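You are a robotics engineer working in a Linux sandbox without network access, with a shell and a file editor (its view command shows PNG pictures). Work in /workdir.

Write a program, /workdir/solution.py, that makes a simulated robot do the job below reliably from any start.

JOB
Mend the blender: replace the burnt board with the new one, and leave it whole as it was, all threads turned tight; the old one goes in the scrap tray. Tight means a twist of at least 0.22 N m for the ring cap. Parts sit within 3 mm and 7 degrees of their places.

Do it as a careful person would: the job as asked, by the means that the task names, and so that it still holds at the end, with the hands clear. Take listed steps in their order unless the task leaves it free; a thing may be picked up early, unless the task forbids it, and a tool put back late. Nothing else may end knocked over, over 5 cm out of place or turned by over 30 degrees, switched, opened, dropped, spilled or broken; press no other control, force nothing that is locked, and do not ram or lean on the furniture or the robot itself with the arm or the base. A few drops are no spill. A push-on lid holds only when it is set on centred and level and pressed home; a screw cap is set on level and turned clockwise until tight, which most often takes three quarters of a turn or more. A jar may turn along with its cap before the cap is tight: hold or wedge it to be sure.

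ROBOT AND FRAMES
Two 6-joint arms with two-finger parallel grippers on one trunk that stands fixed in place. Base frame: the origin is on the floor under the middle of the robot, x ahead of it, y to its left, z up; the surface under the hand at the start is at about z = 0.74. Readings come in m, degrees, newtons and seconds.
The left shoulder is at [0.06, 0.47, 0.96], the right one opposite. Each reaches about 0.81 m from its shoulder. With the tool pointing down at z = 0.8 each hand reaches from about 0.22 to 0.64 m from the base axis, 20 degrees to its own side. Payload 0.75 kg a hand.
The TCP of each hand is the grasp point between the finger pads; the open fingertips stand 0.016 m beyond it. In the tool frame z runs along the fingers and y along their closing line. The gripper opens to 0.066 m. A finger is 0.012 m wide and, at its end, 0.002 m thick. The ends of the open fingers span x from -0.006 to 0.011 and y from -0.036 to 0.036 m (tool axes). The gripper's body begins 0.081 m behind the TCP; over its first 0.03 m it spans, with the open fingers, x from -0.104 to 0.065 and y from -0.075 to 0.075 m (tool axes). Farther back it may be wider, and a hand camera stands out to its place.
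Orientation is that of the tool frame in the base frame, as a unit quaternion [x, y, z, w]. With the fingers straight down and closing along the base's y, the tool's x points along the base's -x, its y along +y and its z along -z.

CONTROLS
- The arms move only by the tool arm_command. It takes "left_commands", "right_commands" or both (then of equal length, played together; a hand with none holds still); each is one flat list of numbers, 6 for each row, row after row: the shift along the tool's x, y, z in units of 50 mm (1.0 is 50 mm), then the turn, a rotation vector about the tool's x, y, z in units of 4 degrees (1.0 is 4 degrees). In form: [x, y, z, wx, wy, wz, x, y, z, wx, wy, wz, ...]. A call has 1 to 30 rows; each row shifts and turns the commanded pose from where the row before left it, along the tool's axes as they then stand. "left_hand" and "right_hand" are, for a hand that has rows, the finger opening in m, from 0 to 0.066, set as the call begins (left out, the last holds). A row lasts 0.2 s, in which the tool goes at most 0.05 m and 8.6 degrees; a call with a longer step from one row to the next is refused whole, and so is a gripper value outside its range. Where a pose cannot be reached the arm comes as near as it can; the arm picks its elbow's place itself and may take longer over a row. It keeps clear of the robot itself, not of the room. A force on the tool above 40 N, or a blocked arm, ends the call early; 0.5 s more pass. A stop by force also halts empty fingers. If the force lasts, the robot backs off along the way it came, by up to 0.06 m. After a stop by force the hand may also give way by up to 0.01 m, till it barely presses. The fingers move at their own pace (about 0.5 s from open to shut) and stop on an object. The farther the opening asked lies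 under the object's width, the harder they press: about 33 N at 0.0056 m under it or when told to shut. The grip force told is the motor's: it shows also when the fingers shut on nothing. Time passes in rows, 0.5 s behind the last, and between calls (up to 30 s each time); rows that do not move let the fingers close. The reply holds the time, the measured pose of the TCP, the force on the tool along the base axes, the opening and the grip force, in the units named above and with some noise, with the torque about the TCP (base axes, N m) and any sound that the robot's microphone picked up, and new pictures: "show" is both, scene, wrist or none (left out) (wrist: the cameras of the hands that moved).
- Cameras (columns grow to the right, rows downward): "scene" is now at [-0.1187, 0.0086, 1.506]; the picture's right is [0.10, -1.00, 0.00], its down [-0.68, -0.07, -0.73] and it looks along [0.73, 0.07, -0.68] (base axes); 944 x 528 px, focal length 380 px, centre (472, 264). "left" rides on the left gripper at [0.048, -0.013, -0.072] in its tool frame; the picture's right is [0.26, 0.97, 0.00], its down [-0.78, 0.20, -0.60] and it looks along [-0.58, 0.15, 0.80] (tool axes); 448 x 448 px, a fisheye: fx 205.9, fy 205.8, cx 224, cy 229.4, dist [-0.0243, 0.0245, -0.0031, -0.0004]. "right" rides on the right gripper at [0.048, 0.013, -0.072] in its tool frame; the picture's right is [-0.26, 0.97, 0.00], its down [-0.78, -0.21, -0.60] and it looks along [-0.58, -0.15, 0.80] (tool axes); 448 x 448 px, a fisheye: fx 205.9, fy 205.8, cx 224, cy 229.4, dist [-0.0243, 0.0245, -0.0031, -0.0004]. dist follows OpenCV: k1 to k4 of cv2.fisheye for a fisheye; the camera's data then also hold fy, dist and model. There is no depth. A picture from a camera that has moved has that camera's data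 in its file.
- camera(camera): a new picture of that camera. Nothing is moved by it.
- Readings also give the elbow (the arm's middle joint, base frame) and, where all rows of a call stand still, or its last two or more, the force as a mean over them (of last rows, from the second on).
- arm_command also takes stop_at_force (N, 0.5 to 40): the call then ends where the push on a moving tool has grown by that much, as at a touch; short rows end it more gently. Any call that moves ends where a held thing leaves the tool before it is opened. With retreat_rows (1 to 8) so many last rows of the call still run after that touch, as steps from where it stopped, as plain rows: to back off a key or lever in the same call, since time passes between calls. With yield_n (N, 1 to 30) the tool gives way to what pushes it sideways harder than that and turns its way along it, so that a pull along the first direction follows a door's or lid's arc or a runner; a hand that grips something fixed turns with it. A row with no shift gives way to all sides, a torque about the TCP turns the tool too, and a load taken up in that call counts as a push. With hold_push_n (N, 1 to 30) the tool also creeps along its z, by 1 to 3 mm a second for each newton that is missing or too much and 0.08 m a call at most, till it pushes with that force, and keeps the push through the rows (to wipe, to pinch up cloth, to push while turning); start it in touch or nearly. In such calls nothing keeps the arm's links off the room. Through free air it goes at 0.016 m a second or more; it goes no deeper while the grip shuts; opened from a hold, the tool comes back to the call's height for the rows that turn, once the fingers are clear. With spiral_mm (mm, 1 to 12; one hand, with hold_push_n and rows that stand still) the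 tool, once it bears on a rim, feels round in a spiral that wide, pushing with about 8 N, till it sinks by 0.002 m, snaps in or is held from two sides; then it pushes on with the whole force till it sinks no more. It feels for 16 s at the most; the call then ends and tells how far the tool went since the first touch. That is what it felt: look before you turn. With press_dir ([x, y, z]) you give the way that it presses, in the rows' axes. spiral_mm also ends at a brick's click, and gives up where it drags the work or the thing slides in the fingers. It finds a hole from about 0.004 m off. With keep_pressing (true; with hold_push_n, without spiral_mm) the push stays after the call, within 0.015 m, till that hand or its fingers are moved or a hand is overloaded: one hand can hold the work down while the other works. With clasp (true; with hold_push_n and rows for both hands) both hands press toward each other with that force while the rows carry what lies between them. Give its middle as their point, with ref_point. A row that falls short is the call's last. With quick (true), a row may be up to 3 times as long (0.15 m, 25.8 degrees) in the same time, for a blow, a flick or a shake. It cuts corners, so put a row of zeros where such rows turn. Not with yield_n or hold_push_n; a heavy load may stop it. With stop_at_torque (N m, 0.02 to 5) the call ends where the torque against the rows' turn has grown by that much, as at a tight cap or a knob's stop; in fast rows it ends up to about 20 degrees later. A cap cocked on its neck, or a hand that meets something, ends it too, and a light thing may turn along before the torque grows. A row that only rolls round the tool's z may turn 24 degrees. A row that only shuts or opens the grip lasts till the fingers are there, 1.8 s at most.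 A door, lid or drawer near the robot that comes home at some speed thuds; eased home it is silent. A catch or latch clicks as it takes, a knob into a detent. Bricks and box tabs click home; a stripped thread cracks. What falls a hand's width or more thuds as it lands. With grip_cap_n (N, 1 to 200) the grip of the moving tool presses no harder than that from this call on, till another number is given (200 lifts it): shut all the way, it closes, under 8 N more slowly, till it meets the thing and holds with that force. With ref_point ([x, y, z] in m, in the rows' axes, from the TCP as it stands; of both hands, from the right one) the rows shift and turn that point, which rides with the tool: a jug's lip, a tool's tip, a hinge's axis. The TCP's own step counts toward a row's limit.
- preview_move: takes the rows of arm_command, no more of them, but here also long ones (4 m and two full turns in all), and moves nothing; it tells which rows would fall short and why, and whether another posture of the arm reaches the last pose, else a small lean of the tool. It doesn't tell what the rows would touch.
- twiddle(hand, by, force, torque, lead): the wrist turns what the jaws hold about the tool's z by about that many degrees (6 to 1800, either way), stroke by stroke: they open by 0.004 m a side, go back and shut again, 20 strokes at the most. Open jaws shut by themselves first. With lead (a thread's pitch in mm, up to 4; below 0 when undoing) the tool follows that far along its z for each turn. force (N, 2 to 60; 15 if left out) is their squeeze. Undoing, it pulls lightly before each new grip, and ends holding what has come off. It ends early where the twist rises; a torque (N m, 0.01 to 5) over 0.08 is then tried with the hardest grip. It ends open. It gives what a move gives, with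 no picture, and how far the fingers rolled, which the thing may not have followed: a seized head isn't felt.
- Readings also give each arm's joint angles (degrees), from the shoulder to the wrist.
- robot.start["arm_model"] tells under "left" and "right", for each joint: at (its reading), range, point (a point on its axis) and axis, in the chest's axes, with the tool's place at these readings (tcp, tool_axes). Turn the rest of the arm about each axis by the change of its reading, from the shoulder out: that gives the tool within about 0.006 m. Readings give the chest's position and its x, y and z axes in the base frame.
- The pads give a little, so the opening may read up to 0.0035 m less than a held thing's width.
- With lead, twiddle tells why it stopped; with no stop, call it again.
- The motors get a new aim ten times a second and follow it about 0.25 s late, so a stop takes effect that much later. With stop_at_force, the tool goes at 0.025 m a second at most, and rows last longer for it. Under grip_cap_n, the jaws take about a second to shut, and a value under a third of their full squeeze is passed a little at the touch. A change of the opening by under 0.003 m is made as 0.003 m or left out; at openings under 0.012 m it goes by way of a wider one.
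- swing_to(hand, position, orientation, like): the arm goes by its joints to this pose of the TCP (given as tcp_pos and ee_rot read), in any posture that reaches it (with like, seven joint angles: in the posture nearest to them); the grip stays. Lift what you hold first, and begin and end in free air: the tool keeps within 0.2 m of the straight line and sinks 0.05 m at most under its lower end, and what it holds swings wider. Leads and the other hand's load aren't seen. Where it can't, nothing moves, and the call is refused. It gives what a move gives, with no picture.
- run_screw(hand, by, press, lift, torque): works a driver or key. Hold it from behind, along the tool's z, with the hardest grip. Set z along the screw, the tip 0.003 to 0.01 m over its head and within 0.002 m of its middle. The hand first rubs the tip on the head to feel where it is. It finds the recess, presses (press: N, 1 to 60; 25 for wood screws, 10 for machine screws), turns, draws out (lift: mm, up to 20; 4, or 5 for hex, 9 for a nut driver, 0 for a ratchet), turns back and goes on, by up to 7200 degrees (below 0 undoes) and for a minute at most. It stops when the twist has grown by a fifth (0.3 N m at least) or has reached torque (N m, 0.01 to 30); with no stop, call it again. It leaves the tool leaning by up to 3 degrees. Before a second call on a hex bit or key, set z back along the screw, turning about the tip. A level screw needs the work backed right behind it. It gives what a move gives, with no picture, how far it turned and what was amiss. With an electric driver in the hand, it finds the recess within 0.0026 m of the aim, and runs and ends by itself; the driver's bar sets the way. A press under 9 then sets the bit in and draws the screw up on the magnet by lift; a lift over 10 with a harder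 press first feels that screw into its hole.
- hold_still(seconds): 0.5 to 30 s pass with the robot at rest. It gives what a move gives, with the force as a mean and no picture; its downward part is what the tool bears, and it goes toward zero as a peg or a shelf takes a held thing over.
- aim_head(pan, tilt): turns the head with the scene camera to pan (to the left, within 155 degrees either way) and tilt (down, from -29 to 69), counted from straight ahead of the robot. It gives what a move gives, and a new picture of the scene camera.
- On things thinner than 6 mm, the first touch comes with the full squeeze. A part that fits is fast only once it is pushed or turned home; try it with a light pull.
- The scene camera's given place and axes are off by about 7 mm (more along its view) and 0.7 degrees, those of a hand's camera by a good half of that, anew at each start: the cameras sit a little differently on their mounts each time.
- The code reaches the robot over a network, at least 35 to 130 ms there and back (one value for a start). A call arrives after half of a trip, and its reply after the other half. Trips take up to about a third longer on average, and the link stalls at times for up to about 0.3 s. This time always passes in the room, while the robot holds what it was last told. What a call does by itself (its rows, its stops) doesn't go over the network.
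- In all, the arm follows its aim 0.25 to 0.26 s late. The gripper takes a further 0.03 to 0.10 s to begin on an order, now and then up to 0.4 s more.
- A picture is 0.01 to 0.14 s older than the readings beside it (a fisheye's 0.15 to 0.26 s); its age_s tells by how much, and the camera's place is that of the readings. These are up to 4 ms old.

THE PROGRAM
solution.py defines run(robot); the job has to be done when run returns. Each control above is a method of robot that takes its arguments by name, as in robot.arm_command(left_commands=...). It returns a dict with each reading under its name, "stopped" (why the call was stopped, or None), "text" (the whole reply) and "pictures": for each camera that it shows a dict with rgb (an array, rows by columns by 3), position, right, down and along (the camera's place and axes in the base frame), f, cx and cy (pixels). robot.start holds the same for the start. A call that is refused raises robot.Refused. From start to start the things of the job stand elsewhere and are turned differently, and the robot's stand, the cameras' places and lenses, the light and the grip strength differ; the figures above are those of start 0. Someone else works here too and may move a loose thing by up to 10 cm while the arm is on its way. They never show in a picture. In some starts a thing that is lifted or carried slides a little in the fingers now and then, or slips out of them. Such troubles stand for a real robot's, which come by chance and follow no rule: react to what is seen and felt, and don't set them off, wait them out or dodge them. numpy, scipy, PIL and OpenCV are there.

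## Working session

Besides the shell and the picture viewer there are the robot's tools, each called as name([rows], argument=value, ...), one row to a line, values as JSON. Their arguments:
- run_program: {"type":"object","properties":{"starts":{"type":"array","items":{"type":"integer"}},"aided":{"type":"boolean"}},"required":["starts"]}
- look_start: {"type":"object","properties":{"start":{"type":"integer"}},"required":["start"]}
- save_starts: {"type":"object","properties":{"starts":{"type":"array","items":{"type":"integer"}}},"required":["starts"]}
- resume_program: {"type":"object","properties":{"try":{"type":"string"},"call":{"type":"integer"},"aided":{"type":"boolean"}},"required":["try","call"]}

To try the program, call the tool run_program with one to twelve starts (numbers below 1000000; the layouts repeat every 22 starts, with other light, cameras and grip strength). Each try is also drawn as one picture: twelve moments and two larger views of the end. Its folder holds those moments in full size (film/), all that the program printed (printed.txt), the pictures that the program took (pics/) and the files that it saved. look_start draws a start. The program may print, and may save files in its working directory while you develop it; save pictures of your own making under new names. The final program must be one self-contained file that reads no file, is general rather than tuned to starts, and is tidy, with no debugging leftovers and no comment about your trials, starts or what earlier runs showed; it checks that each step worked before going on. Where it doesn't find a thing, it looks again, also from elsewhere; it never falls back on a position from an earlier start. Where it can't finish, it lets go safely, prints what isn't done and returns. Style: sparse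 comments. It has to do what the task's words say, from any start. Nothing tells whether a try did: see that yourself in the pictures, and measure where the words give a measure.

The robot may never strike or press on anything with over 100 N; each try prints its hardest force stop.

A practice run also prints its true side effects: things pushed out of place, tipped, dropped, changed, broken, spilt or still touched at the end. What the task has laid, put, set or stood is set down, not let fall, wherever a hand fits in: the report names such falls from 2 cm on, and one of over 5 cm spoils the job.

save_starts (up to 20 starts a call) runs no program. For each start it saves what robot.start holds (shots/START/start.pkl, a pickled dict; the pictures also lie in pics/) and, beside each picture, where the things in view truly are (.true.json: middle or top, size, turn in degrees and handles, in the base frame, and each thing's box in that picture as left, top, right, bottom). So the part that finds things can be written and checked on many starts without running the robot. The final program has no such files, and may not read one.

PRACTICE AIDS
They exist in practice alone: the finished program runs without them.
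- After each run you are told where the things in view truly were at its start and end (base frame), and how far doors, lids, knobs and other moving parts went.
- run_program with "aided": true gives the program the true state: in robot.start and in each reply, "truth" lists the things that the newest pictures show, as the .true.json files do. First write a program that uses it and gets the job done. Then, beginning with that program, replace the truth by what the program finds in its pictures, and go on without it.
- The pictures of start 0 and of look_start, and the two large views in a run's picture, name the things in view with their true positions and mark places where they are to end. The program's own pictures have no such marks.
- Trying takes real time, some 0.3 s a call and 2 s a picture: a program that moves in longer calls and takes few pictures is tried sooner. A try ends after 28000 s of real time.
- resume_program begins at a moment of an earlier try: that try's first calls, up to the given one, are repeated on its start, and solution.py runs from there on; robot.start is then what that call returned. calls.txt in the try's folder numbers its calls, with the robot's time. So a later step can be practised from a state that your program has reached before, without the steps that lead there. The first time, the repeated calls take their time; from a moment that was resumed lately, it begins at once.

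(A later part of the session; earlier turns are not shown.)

View /tmp/a.png

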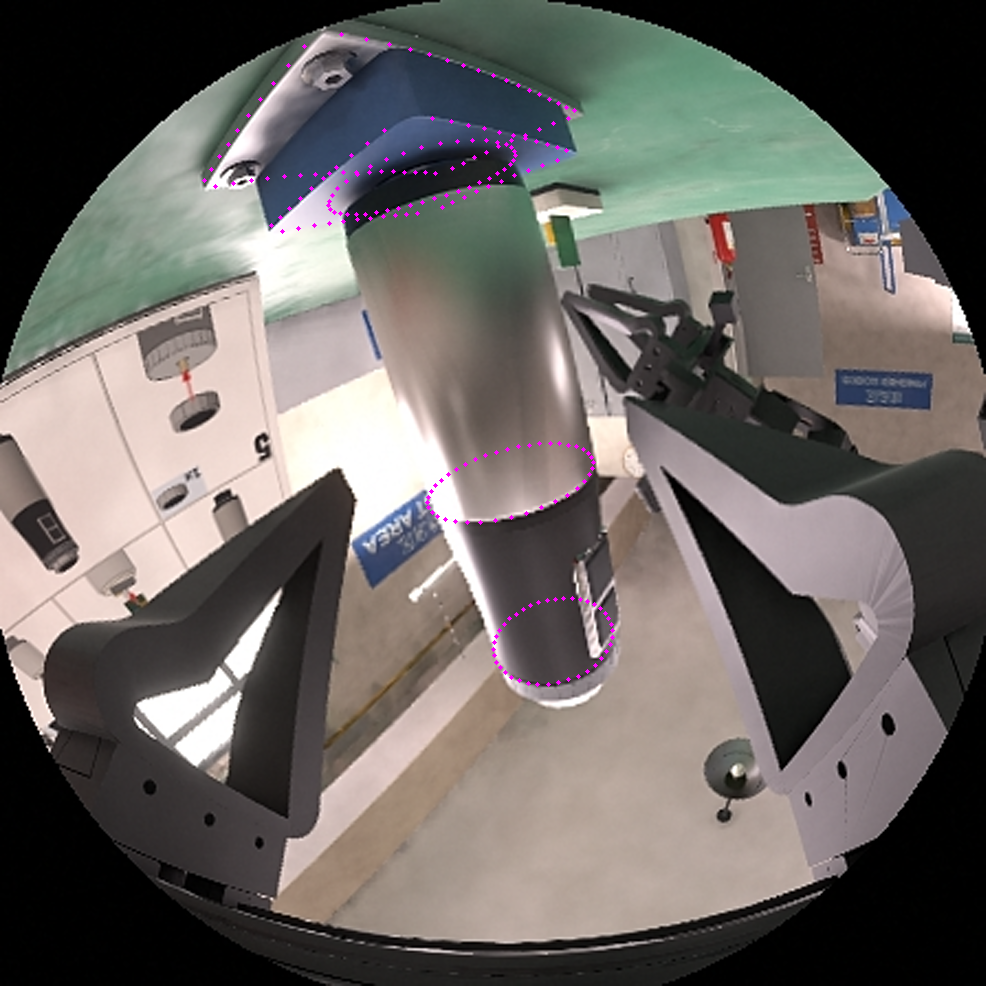

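```bash
cd /workdir && ls src dev | head -100 && wc -l src/*.py && cat src/10_geom.py src/20_arm.py
```

```text
dev:
__pycache__
cal6.py
cmd.pkl
cmd013.pkl
cmd015.pkl
cmds.pkl
core.py
crop.py
dry.py
dry2.py
feat.py
finger.pkl
fit2.py
fit3.py
fit4.py
fit5.py
fit_finger.py
fit_obj.py
ident.py
ident_nudge.py
kin0.py
lg.sh
lib0.py
mont.py
ov.py
ov2.py
plot.py
src_old5
t_board.py
t_cal.py
t_cloud.py
t_find.py
t_hold.py
t_id.py
t_id2.py
t_id3.py
t_id4.py
t_id5.py
t_id6.py
t_lag.py
t_lag2.py
top.py
vis0.py

src:
10_geom.py
20_arm.py
30_sight.py
35_things.py
40_calib.py
50_bench.py
60_job.py
   79 src/10_geom.py
  273 src/20_arm.py
  160 src/30_sight.py
  100 src/35_things.py
   87 src/40_calib.py
  243 src/50_bench.py
  376 src/60_job.py
 1318 total
"""Mends the blender: opens it, swaps the burnt board for the new one and closes it again.

Poses are pairs (position, axes) in the base frame, in metres; angles are degrees unless they are joint angles.
"""
from itertools import combinations, product, takewhile

import cv2
import numpy as np
from scipy.optimize import least_squares
from scipy.spatial import ConvexHull, KDTree
from scipy.spatial.transform import Rotation

EX, EY, EZ = np.eye(3)
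FLAT = np.array([1.0, 1.0, 0.0])
DOWN = np.diag([-1.0, 1.0, -1.0])
TABLE = 0.74


class Trouble(Exception):
    """A step could not be done."""


def turn(vector):
    return Rotation.from_rotvec(vector).as_matrix()


def about(axis, degrees):
    return turn(np.asarray(axis) * np.radians(degrees))


def rotvec(R):
    return Rotation.from_matrix(R).as_rotvec()


def norm(v):
    return np.linalg.norm(v, axis=-1)


def unit(v):
    return v / (norm(v)[..., None] + 1e-12)


def bearing(v):
    return np.degrees(np.arctan2(v[1], v[0]))


def heading(degrees):
    return about(EZ, degrees)[:, 0]


def wrap(degrees, period=360):
    return (degrees + period / 2) % period - period / 2


def at_height(p, z):
    return np.array([p[0], p[1], z])


def leaning(azimuth, lean, roll=0):
    """Tool axes with the fingers leaning from straight down toward the azimuth."""
    return about(EZ, azimuth) @ about(EY, -lean) @ DOWN @ about(EZ, roll)


def between(start, end, step, angle):
    """Poses on the straight way from one pose to another."""
    spin = rotvec(end[1] @ start[1].T)
    n = int(np.ceil(max(norm(end[0] - start[0]) / step, np.degrees(norm(spin)) / angle, 1)))
    return [(start[0] + (end[0] - start[0]) * t, turn(spin * t) @ start[1]) for t in np.arange(1, n + 1) / n]


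def lattice(*axes):
    return np.array(list(product(*axes)), float)


def outside(planes, points):
    """How far the points lie outside a convex solid, at the least."""
    return (points @ planes[:, :3].T + planes[:, 3]).max(1)


# Arm kinematics: joint places in the upright zero posture, from the shoulder.
SHOULDER = {"left": np.array([0.06, 0.47, 0.96]), "right": np.array([0.06, -0.47, 0.96])}
HANDED = {"left": -1.0, "right": 1.0}
ELBOW, FOREARM, HAND = np.array([0.0596, 0, 0.3]), 0.3, 0.1997
LINKS = np.array([[0, 0, 0], ELBOW, [0, 0, 0], [0, 0, FOREARM], [0, 0, 0], [0, 0, HAND]])
LIMITS = np.radians([[-172, -101, 14, -172, -102, -172], [172, 69, 175, 172, 123, 172]])
EASY = np.radians([0, 0, 90, 0, 60, 0])

# Hand geometry in tool axes; a finger has its pad at y = 0.
FINGER = np.vstack([lattice((-0.002, 0.009), (0, 0.002), [0.0165]), lattice((-0.016, 0.018), (0, 0.02), [-0.025]),
                    lattice((-0.028, 0.023), (0, 0.044), (-0.045, -0.081))])
SOLIDS = [np.vstack([lattice((-0.032, 0.032), (-0.075, 0.075), (-0.081, -0.125)), lattice([0.045], [0], (-0.081, -0.125))]),
          lattice((-0.108, -0.03), (-0.028, 0.028), (-0.081, -0.15)), lattice((0.03, 0.066), (-0.03, 0.03), (-0.062, -0.1)),
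          lattice((-0.04, 0.04), (-0.04, 0.04), (-0.125, -0.23))]
FINGER_PLANES, *SOLID_PLANES = [ConvexHull(corners).equations for corners in [FINGER] + SOLIDS]
PAD, OPEN = np.array([0.0036, 0, 0.0115]), 0.066


def fingers(width):
    return [(FINGER + EY * width / 2) * [1, side, 1] for side in (1, -1)]


def chain(side, q):
    """Tool position, tool axes, joint places and joint axes at the joint angles q."""
    p, R, places, axes = SHOULDER[side], np.eye(3), [], []
    for i, (angle, link) in enumerate(zip(q, LINKS)):
        c, s = np.cos(angle), np.sin(angle)
        places.append(p)
        if i in (0, 3, 5):
            s *= HANDED[side]
            axes.append(R[:, 2] * HANDED[side])
            R = R @ [[c, -s, 0], [s, c, 0], [0, 0, 1]]
        else:
            axes.append(R[:, 1])
            R = R @ [[c, 0, s], [0, 1, 0], [-s, 0, c]]
        p = p + R @ link
    return p, R, np.array(places), np.array(axes)


def lag(side, q):
    """Reading minus command while a joint moves in its positive and in its negative sense."""
    p, R = chain(side, q)[:2]
    reach = norm((p - R[:, 2] * HAND / 2 - SHOULDER[side])[:2])
    return np.radians([[-0.12, 0.25, 0.05, -0.1, -0.1, -0.1], [0.12, 0.8 + 3.7 * reach, 0.55, 0.1, 0.35, 0.1]])


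def inverse(side, p, R):
    """The two sets of joint angles for a tool pose; none if it is out of reach."""
    wrist = p - HAND * R[:, 2] - SHOULDER[side]
    upper, skew = norm(ELBOW), np.arctan2(ELBOW[0], ELBOW[2])
    cosine = (wrist @ wrist - upper**2 - FOREARM**2) / (2 * upper * FOREARM)
    if abs(cosine) > 1:
        return np.zeros((0, 6))
    bend, pan = np.arccos(cosine), np.arctan2(wrist[1], wrist[0])
    rise = np.arctan2(norm(wrist[:2]), wrist[2]) - skew
    rise -= np.arctan2(FOREARM * np.sin(bend), upper + FOREARM * np.cos(bend))
    M = (turn(EZ * pan) @ turn(EY * (rise + bend + skew))).T @ R
    a, b, c = np.arctan2(M[1, 2], M[0, 2]), np.arccos(np.clip(M[2, 2], -1, 1)), np.arctan2(M[2, 1], -M[2, 0])
    s = HANDED[side]
    return np.array([[s * pan, rise, bend + skew, s * a, b, s * c],
                     [s * pan, rise, bend + skew, s * a + np.pi, -b, s * c + np.pi]])


class Arm:
    """One arm, moved in calibrated coordinates with its joint friction made up for."""

    def __init__(self, robot, readings, side):
        self.robot, self.readings, self.side = robot, readings, side
        self.offset, self.shift, self.bias = np.zeros(6), np.zeros(3), np.zeros(3)
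        self.command, self.clearing, self.heard = self.joints(), None, ""
        p, R = self.pose()
        lens = readings["pictures"][side]
        self.eye = (lens["position"] - p) @ R, R.T @ np.array([lens["right"], lens["down"], lens["along"]]).T

    def read(self, name):
        return self.readings[f"{self.side}_{name}"]

    def joints(self):
        q = np.radians(np.delete(self.read("joint angles"), 2))
        p, _, places, axes = chain(self.side, q)
        J = np.cross(axes, p - places)
        return q + J @ np.linalg.solve(J.T @ J + 0.03 * np.eye(3), self.read("tcp_pos") - p)

    def pose(self, q=None):
        p, R, _, _ = chain(self.side, (self.joints() if q is None else q) + self.offset)
        return p + self.shift, R

    def outward(self, p):
        return bearing(p - self.shift - SHOULDER[self.side])

    def solve(self, p, R, near=EASY):
        options = wrap(inverse(self.side, p - self.shift, R) - self.offset, 2 * np.pi)
        options = options[((options > LIMITS[0]) & (options < LIMITS[1])).all(1)]
        return options[abs(options - near).sum(1).argmin()] if len(options) else None

    def reaches(self, p, R):
        """Whether the pose is in reach with some room to spare at every joint."""
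        q = self.solve(p, R)
        return q is not None and (np.minimum(q - LIMITS[0], LIMITS[1] - q) > np.radians([5, 3, 12, 8, 5, 8])).all()

    def clearance(self, q, obstacles, width, load=None):
        """Least distance of hand, load and forearm from the obstacles (points with radii), and of the hand from the table."""
        p, R, places, _ = chain(self.side, q + self.offset)
        local = (obstacles[:, :3] - p - self.shift) @ R
        gaps = [outside(FINGER_PLANES, np.c_[local[:, 0], abs(local[:, 1]) - width / 2, local[:, 2]])]
        gaps += [outside(planes, local) for planes in SOLID_PLANES + ([] if load is None else [load.equations])]
        along, seen = unit(places[4] - places[2]), obstacles[:, :3] - self.shift - places[2]
        gaps.append(norm(seen - np.clip(seen @ along, 0, FOREARM)[:, None] * along) - 0.04)
        above = p[2] + self.shift[2] + (np.vstack(SOLIDS) @ R[2]).min() - TABLE - 0.008
        return np.min(gaps - obstacles[:, 3], initial=above)

    def bulk(self):
        """Points with radii that cover the hand and forearm."""
        p, R, places, _ = chain(self.side, self.joints() + self.offset)
        hand = np.vstack([lattice((-0.08, -0.03, 0.035), [0], [-0.11]), lattice([0], (-0.045, 0.045), (-0.1, -0.055, -0.01))])
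        points = np.vstack([hand @ R.T + p, np.linspace(p - 0.14 * R[:, 2], places[4], 3), np.linspace(*places[[4, 2]], 7)])
        return np.c_[points + self.shift, np.full(len(points), 0.04)]

    def rows(self, a, b):
        """The rows from one joint command to another, each with the command at its end."""
        (p, R), (p1, R1) = chain(self.side, a)[:2], chain(self.side, b)[:2]
        row = np.r_[R.T @ (p1 - p) / 0.05, np.degrees(rotvec(R.T @ R1)) / 4]
        if norm(row[:3]) < 0.8 and norm(row[3:]) < 2.1 and abs(b - a).max() < 0.15:
            return [(row, b)]
        return self.rows(a, (a + b) / 2) + self.rows((a + b) / 2, b)

    def send(self, commands, still=2, **options):
        """Plays joint commands as rows of tool motion."""
        stops = [self.command, *commands]
        stops += stops[-1:] * still
        rows = [row for a, b in zip(stops, stops[1:]) for row in self.rows(a, b)]
        for i in range(0, len(rows), 30):
            part, ends = zip(*rows[i:i + 30])
            reply = self.robot.arm_command(**{f"{self.side}_commands": np.ravel(part).tolist()}, **options)
            self.readings.update(reply)
            self.heard += "".join(line for line in reply["text"].splitlines() if line.startswith("heard"))
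            self.command = self.joints() if reply["stopped"] else ends[-1]
            if reply["stopped"]:
                raise Trouble(f"the {self.side} arm stopped: {reply['stopped']}")

    def plan(self, poses):
        path = [self.joints()]
        for p, R in poses:
            q = self.solve(p, R, path[-1])
            if q is None or abs(q - path[-1]).max() > 1.5:
                raise Trouble(f"the {self.side} arm cannot reach {p.round(3)}")
            path.append(q)
        return path[1:]

    def track(self, path):
        """Follows joint angles, leading each joint by its friction."""
        at, command, commands, sense = self.joints(), self.command, [], np.zeros(6)
        for q in path:
            moving, lags = np.sign(q - at) * (abs(q - at) > 6e-4), lag(self.side, q)
            lead = np.where(moving > 0, *lags)
            if (moving * (moving - sense)).any():
                commands.append(np.where(moving != 0, at - 0.85 * lead - 0.15 * lags.mean(0), command))
            at, sense = np.where(moving != 0, q, at), np.where(moving != 0, moving, sense)
            command = np.where(moving != 0, q - lead, command)
            commands.append(command)
        self.send(commands)

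    def line(self, p, R, step=0.02):
        """Goes straight to a pose; returns by how much the tool stays off it."""
        self.track(self.plan(between(self.pose(), (p, R), step, 5)))
        return self.pose()[0] - p

    def error(self, p, R, point=PAD):
        at, axes = self.pose()
        return at + axes @ point - p - R @ point

    def steer(self, p, R, point, gain):
        """Moves a point of the tool to its place in a pose, learning what the arm falls short by."""
        self.line(p + self.bias, R)
        error = self.error(p, R, point)
        self.bias = np.clip(self.bias - gain * error, -0.004, 0.004)
        return error

    def settle(self, p, R, within=0.001, point=PAD):
        for _ in range(4):
            if norm(self.steer(p, R, point, 0.5) * [1, 1, 0.6]) < within:
                break

    def lower(self, p, R, to=0.0, point=PAD, step=0.0035):
        """Comes down in short steps to a height above a pose, or until the tool bears on something; returns its height."""
        height, self.bias[2] = self.error(p, R, point)[2], 0
        for level in np.linspace(height, to, int(abs(height - to) / step) + 2)[1:]:
            before, height = height, level + self.steer(p + EZ * level, R, point, FLAT / 2)[2]
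            if height - level > 0.0035 and before - height < 0.0015:
                break
        return height

    def slack(self, q):
        """The command under which no joint creeps."""
        return q - lag(self.side, q).mean(0)

    def relax(self, **options):
        self.send([self.slack(self.joints())], **options)

    def swing(self, q):
        """Goes to the joint angles by the robot's own planning, after which the command is known exactly."""
        p, R = chain(self.side, q)[:2]
        like = np.insert(np.degrees(q), 2, 0).tolist()
        self.readings.update(self.robot.swing_to(
            hand=self.side, position=p.tolist(), orientation=Rotation.from_matrix(R).as_quat().tolist(), like=like))
        self.command = q

    def ascent(self, q):
        """Postures that take the hand straight up as far as it goes, and from there back over the shoulder."""
        while True:
            yield q
            p, R = self.pose(q)
            wrist = p - self.shift - HAND * R[:, 2] - SHOULDER[self.side]
            spare = np.sqrt(max(0.603**2 - (wrist[2] + 0.03)**2, 0)) - norm(wrist[:2])
            higher = self.solve(p + EZ * 0.03 + unit(wrist * FLAT) * min(spare, 0), R, q)
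            if higher is None or abs(higher - q).max() > 0.6 or p[2] > 1.05:
                break
            q = higher
        yield from np.linspace(q, np.r_[q[0], np.radians([-20, 95]), q[3:]], 9)[1:]

    def route(self, goal, obstacles, load):
        """Joint angles that lead to the goal clear of the obstacles, as low as may be."""
        start, width = self.joints(), self.read("grip_width")
        tips = np.vstack(fingers(width) + ([] if load is None else [load.points]))

        def room(q):
            p, R = self.pose(q)
            return min(self.clearance(q, obstacles, width, load), p[2] + (tips @ R[2]).min() - TABLE)

        def clear(q):
            return room(q) >= min(0.025, *[gap - 0.003 + 0.15 * norm(self.pose(q)[0] - p) for gap, p in ends])

        def crossing(a, b):
            """The wrist passes its stretched posture by the pitch joint alone."""
            near = min(a, b, key=lambda q: abs(q[4]))
            return [a] + [np.r_[near[:4], 0.2 * np.sign(q[4]), near[5]] for q in (a, b) if a[4] * b[4] < 0] + [b]

        ends = [(room(q), self.pose(q)[0]) for q in (start, goal)]
        up, down = [list(takewhile(lambda q: room(q) > min(gap - 0.004, 0.008), self.ascent(q)))
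                    for q, (gap, _) in zip((start, goal), ends)]
        for i, j in sorted(product(range(len(up)), range(len(down))), key=lambda pair: sum(pair) + 0.1 * max(pair)):
            stops = crossing(up[i], down[j])
            steps = np.vstack([np.linspace(a, b, int(abs(b - a).max() / 0.04) + 2) for a, b in zip(stops, stops[1:])])
            if all(clear(q) for k in range(8) for q in steps[k::8]):
                return up[1:i] + stops + down[:j][::-1]
        raise Trouble(f"the {self.side} arm finds no way to {ends[1][1].round(3)}")

    def travel(self, p, R, obstacles, load=None):
        goal = self.solve(p, R)
        if goal is None:
            raise Trouble(f"the {self.side} arm cannot reach {p.round(3)}")
        self.clearing = None
        self.send([self.slack(q) for q in self.route(goal, obstacles, load)])
        if abs(self.joints() - goal).max() > 0.2:
            self.swing(self.slack(goal))
        self.clearing, self.bias = (p, R), np.zeros(3)

    def withdraw(self):
        """Goes up, and then back to the last pose in free air."""
        if self.clearing:
            p, R = self.pose()
            self.line(at_height(p, max(p[2], self.clearing[0][2])), R, 0.006)
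            self.line(*self.clearing, 0.01)

    def grip(self, width):
        self.send([], still=3, **{f"{self.side}_hand": float(width)})
        return self.read("grip_width")

    def look(self):
        self.relax(show="wrist")
        return Shot(self.readings["pictures"][self.side], self)
```

```bash
cd /workdir && cat src/30_sight.py src/35_things.py
```

```text
class Shot:
    """A picture; one from a hand camera follows that arm's calibration."""

    def __init__(self, picture, arm=None):
        self.lens, self.arm = picture, arm
        self.image = picture["rgb"].astype(np.float32)
        self.mask = np.ones(self.image.shape[:2], np.uint8)
        if arm:
            self.q, self.width = arm.joints(), arm.read("grip_width")
            self.cover_hand()

    def cover_hand(self):
        v, u = np.indices(self.mask.shape)
        self.mask = np.uint8((np.hypot(u - self.lens["cx"], v - self.lens["cy"]) < 220) & (v < 400))
        for corners in fingers(self.width):
            corners = np.maximum(corners, [-1, -1, -0.06])
            points = np.vstack([np.linspace(a, b, 6) for a, b in combinations(corners, 2)])
            uv = self.pixels((points - self.arm.eye[0]) @ self.arm.eye[1])
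            cv2.fillConvexPoly(self.mask, cv2.convexHull(np.int32(uv.round())), 0)
        self.mask = cv2.erode(self.mask, np.ones((5, 5)))

    def camera(self):
        if not self.arm:
            return np.array(self.lens["position"]), np.array([self.lens[k] for k in ("right", "down", "along")]).T
        p, R = self.arm.pose(self.q)
        return p + R @ self.arm.eye[0], R @ self.arm.eye[1]

    def bend(self, angle):
        return angle * np.polyval(np.r_[self.lens["dist"][::-1], 1], angle**2) if self.arm else np.tan(angle)

    def pixels(self, local):
        off = np.hypot(local[..., 0], local[..., 1]) + 1e-12
        scale = self.lens["f"] * self.bend(np.minimum(np.arctan2(off, local[..., 2]), 1.5)) / off
        return local[..., :2] * scale[..., None] + [self.lens["cx"], self.lens["cy"]]

    def rays(self, uv):
        flat, angles = (uv - [self.lens["cx"], self.lens["cy"]]) / self.lens["f"], np.linspace(0, 1.4, 500)
        angle = np.interp(norm(flat), self.bend(angles), angles)
        return np.c_[unit(flat) * np.sin(angle)[:, None], np.cos(angle)]

    def project(self, points):
        c, C = self.camera()
        return self.pixels((points - c) @ C)

    def sample(self, uv, image=None):
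        return cv2.remap(self.image if image is None else image, np.float32(uv), None, cv2.INTER_LINEAR)

    def shows(self, uv):
        return self.sample(uv.reshape(len(uv), -1, 2), self.mask).reshape(uv.shape[:-1]) > 0


# Colour weights. An outline's rows hold a point, its tangent and the colour that rises toward the tangent's left.
LIGHT, PALE = np.array([0.33, 0.34, 0.33]), np.array([0.5, -1, 0.5])
BLUE, RED, GOLD = np.array([-0.5, -0.5, 1]), np.array([1, -0.5, -0.5]), np.array([1, -0.4, -0.6])
GREEN, MIRRORED = np.array([-0.3, 0.8, -0.6]), np.array([1, 1, -1, -1, -1, 1, 1, 1, 1])


def edge(a, b, colour, count):
    a, b = np.array(a, float), np.array(b, float)
    points = a + (b - a) * ((np.arange(count) + 0.5) / count)[:, None]
    return np.hstack([points, np.tile(np.r_[unit(b - a), colour], (count, 1))])


def oblong(x, y, z, colour, spacing, centre=(0, 0), corner=0.002):
    sides = []
    for s in (1, -1):
        for a, b in (([x / 2, corner - y / 2], [x / 2, y / 2 - corner]), ([x / 2 - corner, y / 2], [corner - x / 2, y / 2])):
            a, b = np.r_[np.multiply(a, s) + centre, z], np.r_[np.multiply(b, s) + centre, z]
            sides.append(edge(a, b, colour, max(1, round(norm(b - a) / spacing))))
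    return np.vstack(sides)


def circle(radius, z, colour, count):
    a = np.linspace(0, 2 * np.pi, count, endpoint=False)
    return np.c_[radius * np.cos(a), radius * np.sin(a), z + 0 * a, -np.sin(a), np.cos(a), 0 * a, np.tile(colour, (count, 1))]


def placed(outline, p, R):
    return np.hstack([outline[:, :3] @ R.T + p, outline[:, 3:6] @ R.T, outline[:, 6:]])


def trace(project, outline):
    """Where an outline lies in a picture, and the normals there."""
    uv = project(outline[:, :3])
    tangent = unit(project(outline[:, :3] + 1e-4 * outline[:, 3:6]) - uv)
    return uv, tangent[:, ::-1] * [1, -1]


def nearest_edges(shot, uv, normal, colour, reach):
    """The picture's edges of the right colour sense near the given points, and their strengths."""
    steps = np.arange(-reach - 1.5, reach + 1.6, 0.5)
    line = uv[:, None] + steps[:, None] * normal[:, None]
    profile = sum(shot.sample(line + k * normal[:, None, ::-1] * [1, -1]) for k in (-1, 0, 1)) / 3
    profile = np.einsum("ijk,ik->ij", profile, colour)
    slope, steps = profile[:, 3:] - profile[:, :-3], steps[:-3] + 0.75
    before, middle, after = slope[:, :-2], slope[:, 1:-1], slope[:, 2:]
    worth = ((middle > before) & (middle >= after)) * middle.clip(0)**0.5 * np.exp(-(steps[1:-1] / reach)**2)
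    best = np.arange(len(uv)), worth.argmax(1)
    a, b, c = before[best], middle[best], after[best]
    offset = steps[1:-1][best[1]] + 0.25 * (a - c) / np.minimum(a - 2 * b + c, -1e-6)
    return uv + offset.clip(-reach - 1, reach + 1)[:, None] * normal, b * (worth.max(1) > 0)


def search(outline, shots, centre, span, yaws=(0,), step=0.002, count=1):
    """The best places for an upright outline within the span around a point: (score, position, axes)."""
    n, pad = np.int32(np.broadcast_to(span, 2) / step), int(norm(outline[:, :2]).max() / step) + 2
    grid = np.stack(np.meshgrid(*[np.arange(-k - pad, k + pad + 1) * step for k in n], [0], indexing="ij"), -1)[:, :, 0]
    kinds, kind = np.unique(outline[:, [2, 6, 7, 8]].round(4), axis=0, return_inverse=True)
    fields = []
    for height, *colour in kinds:
        total, views = 0, 0.5
        for shot in shots:
            uv = shot.project(grid + centre + EZ * height)
            flat = cv2.GaussianBlur(shot.sample(uv, cv2.blur(shot.image @ np.float32(colour), (2, 2))), (0, 0), 1)
            slope, shown = np.dstack(np.gradient(flat)), shot.shows(uv)[..., None]
            total, views = total + shown * slope / (norm(slope)[..., None] + 3), views + shown
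        fields.append(np.float32(total / views))
    scores = np.zeros((len(yaws), *(2 * n + 1)), np.float32)
    for score, yaw in zip(scores, yaws):
        for row, k in zip(placed(outline, 0, about(EZ, yaw)), kind.ravel()):
            i, j = np.int32((row[:2] / step).round()) + pad
            part = fields[k][i:i + score.shape[0], j:j + score.shape[1]]
            score += part[..., 1] * np.float32(row[3]) - part[..., 0] * np.float32(row[4])
    best, found = scores.max(0) / len(outline), []
    for _ in range(count):
        i, j = np.unravel_index(best.argmax(), best.shape)
        found.append((best[i, j], grid[i + pad, j + pad] + centre, about(EZ, yaws[scores[:, i, j].argmax()])))
        best[max(i - pad, 0):i + pad, max(j - pad, 0):j + pad] = -1
    return found


def refine(outline, shots, p, R, spread, reaches=(8, 5, 3, 2, 2)):
    """Fits an outline's pose, loose by the spread (m and degrees, its own axes); also tells how much of it was seen."""
    spread, x = np.r_[spread[:3], np.radians(spread[3:]), 0.3] + 1e-6, np.zeros(7)
    faces = [outline if (shot.camera()[0] - p) @ R[:, 2] > 0 else outline * MIRRORED for shot in shots]

    def pose(x):
        return p + R @ x[:3], R @ turn(x[3:6])

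    def misfit(x):
        at, axes = pose(x)
        gaps = [((shot.project(points @ axes.T + at) - uv) * normal).sum(1) for shot, points, uv, normal in seen]
        return np.concatenate(gaps) + x[6]

    for reach in reaches:
        seen, shown = [], 0
        for shot, face in zip(shots, faces):
            uv, normal = trace(shot.project, placed(face, *pose(x)))
            found, strength = nearest_edges(shot, uv, normal, face[:, 6:], reach)
            good = shot.shows(uv) & (strength > 4)
            seen.append((shot, face[good, :3], found[good], normal[good]))
            shown += shot.shows(uv).sum()
        for _ in range(3):
            gaps = misfit(x)
            J = np.array([misfit(x + d) - gaps for d in np.diag(spread * 1e-3)]) * 1e3
            weight = 1 / (1 + (gaps / (0.3 * reach))**2)
            x = x - spread * np.linalg.solve((J * weight) @ J.T + np.eye(7), (J * weight) @ gaps + x / spread)
    return (abs(misfit(x)) < 1).sum() / max(shown, 0.6 * len(outline)), *pose(x)


# Outlines of the things. Boards have x toward the contacts and z out of the bare back; the others count from their top.
CONTACTS = np.vstack([oblong(0.008, 0.003, 0.0008, GOLD, 0.003, (0.0212, y), 0.001) for y in 0.0044 * np.arange(-2.5, 3)])
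CONTACT_ROW = oblong(0.008, 0.025, 0.0008, GOLD, 0.0016, (0.0212, 0), 0.001)
NEW_EDGES, BURNT_EDGES = [oblong(0.052, 0.03, 0.0008, colour, 0.004) for colour in (GREEN, GOLD / 2 - LIGHT / 2)]
BLOCK_EDGES = oblong(0.044, 0.07, 0, LIGHT + PALE, 0.005, corner=0.004)
BLOCK = np.vstack([BLOCK_EDGES, oblong(0.002, 0.0306, 0, -LIGHT, 0.002, corner=0.0007)])
TRAY = oblong(0.128, 0.169, 0, RED, 0.008, corner=0.005)
NEST = np.vstack([oblong(0.067, 0.075, 0, BLUE, 0.006, corner=0.004), oblong(0.067, 0.107, -0.0195, PALE + LIGHT / 2, 0.006)])
KNOB = np.vstack([circle(0.0156, 0, -LIGHT, 32), circle(0.0182, 0, PALE + LIGHT / 2, 24)])
RING = np.vstack([circle(0.025, 0, PALE + LIGHT / 3, 48), circle(0.004, 0, -LIGHT, 8)])
SHELL = np.vstack([circle(0.0245, 0, PALE, 40), circle(0.0213, 0, -LIGHT, 32)])
BODY = np.vstack([circle(0.028, -0.006, PALE + LIGHT / 2, 40), oblong(0.006, 0.036, 0.006, -LIGHT, 0.003, (-0.0068, 0), 0.001)])
# Heights of the tops of the things where they belong.
BLOCK_TOP, TRAY_TOP, NEST_TOP, BODY_TOP, SHELL_TOP, RING_TOP, KNOB_TOP = 0.757, 0.775, 0.7655, 0.872, 0.941, 0.953, 0.967
WHOLE = np.vstack([NEST, placed(KNOB, EZ * (KNOB_TOP - NEST_TOP), np.eye(3)),
                   placed(RING[:48:2], EZ * (RING_TOP - NEST_TOP), np.eye(3))])
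UPRIGHT, OVERTURNED = np.array([-EZ, EY, EX]).T, np.diag([1.0, -1.0, -1.0])


def box(x, y, z):
    return lattice(*[np.linspace(a, b, int((b - a) / 0.009) + 2) for a, b in ((-x / 2, x / 2), (-y / 2, y / 2), z)])


def drum(radius, z):
    return np.vstack([circle(radius, h, LIGHT, 14)[:, :3] for h in np.linspace(*z, int((z[1] - z[0]) / 0.012) + 2)])


def hand(p, R, grasp):
    """The tool pose for a thing's pose and a grasp: the pads' middle and the tool's axes, in the thing's axes."""
    return p + R @ (grasp[0] - grasp[1] @ PAD), R @ grasp[1]


class Thing:
    """A thing's outlines from near and far, its bulk, its height when it lies on the table, and where it is."""

    def __init__(self, name, outline, solid, rest, period=0, rough=None):
        self.name, self.outline, self.solid, self.rest, self.period = name, outline, solid, rest, period
        self.rough = outline if rough is None else rough
        self.yaws = np.arange(-period / 2, period / 2, 6) if period else [0]
        self.p, self.R, self.seated = None, np.eye(3), False
        self.arm, self.grasp, self.width = None, None, 0

    def points(self):
        return np.c_[self.solid @ self.R.T + self.p, np.full(len(self.solid), 0.003)]

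    def fit(self, shots, starts, spread, **options):
        """Takes the pose that fits the pictures best; tells whether it fits well enough."""
        spread = np.multiply(spread, [1, 1, 1, 1, 1, self.period > 0])
        support, p, R = max((refine(self.outline, shots, *start, spread, **options) for start in starts), key=lambda fit: fit[0])
        if support > 0.45:
            self.p, self.R = p, R
        return support > 0.45

    def measure(self, shots, span):
        _, p, R = search(self.rough, shots, self.p, span, self.yaws, 0.001)[0]
        return self.fit(shots, [(p, R if self.period else self.R)], [0.003, 0.003, 0.004, 0.5, 0.5, 5])

    def measure_held(self, shot):
        starts = [(self.p + self.R @ [x, 0, z], self.R) for x, z in ((0, 0), (0.004, 0), (-0.004, 0), (0, -0.004))]
        return self.fit([shot], starts, [0.003, 0.001, 0.002, 0.3, 0.7, 0], reaches=(5, 3, 2, 2))

    def follow(self):
        """Takes the pose from the hand that holds it."""
        p, R = self.arm.pose()
        self.R = R @ self.grasp[1].T
        self.p = p + R @ PAD - self.R @ self.grasp[0]

    def attach(self, arm):
        p, R = arm.pose()
        self.arm, self.grasp = arm, ((p + R @ PAD - self.p) @ self.R, self.R.T @ R)

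    def in_tool(self, points):
        return (points - self.grasp[0]) @ self.grasp[1] + PAD


class Board(Thing):
    """A circuit board, which may lie on either face and turn in the fingers."""

    def __init__(self, name, edges):
        super().__init__(name, np.vstack([edges, CONTACTS]), box(0.052, 0.03, (-0.009, 0.001)), TABLE + 0.005, 360,
                         np.vstack([edges, CONTACT_ROW]))

    def measure(self, shots, span):
        places = [search(self.rough, shots, at_height(self.p, TABLE + z), span, self.yaws, 0.001)[0] for z in (0.001, 0.007, 0.014)]
        starts = [(p, R @ about(EY, pitch)) for (_, p, R), pitch in product(places, (0, 11, -11))]
        if not self.fit(shots, starts, [0.003, 0.003, 0.004, 8, 8, 5]):
            return False
        heat_sink = lattice((-0.022, -0.019, -0.016), (-0.008, -0.004, 0, 0.004, 0.008), [0]) @ self.R.T + self.p
        _, green, blue = np.mean([shot.sample(shot.project(heat_sink[None])) for shot in shots], axis=(0, 1, 2))
        if green < 1.4 * blue:
            self.R = self.R @ OVERTURNED
        return True

    def measure_held(self, shot):
        turned = [turn(self.R @ self.grasp[1][:, 1] * np.radians(angle)) for angle in (0, 10, -10)]
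        pads = self.p + self.R @ self.grasp[0]
        starts = [(pads + T @ (self.p - pads), T @ self.R) for T in turned]
        return self.fit([shot], starts, [0.012, 0.003, 0.012, 15, 20, 4], reaches=(5, 3, 2, 2, 1.5, 1.5))
```

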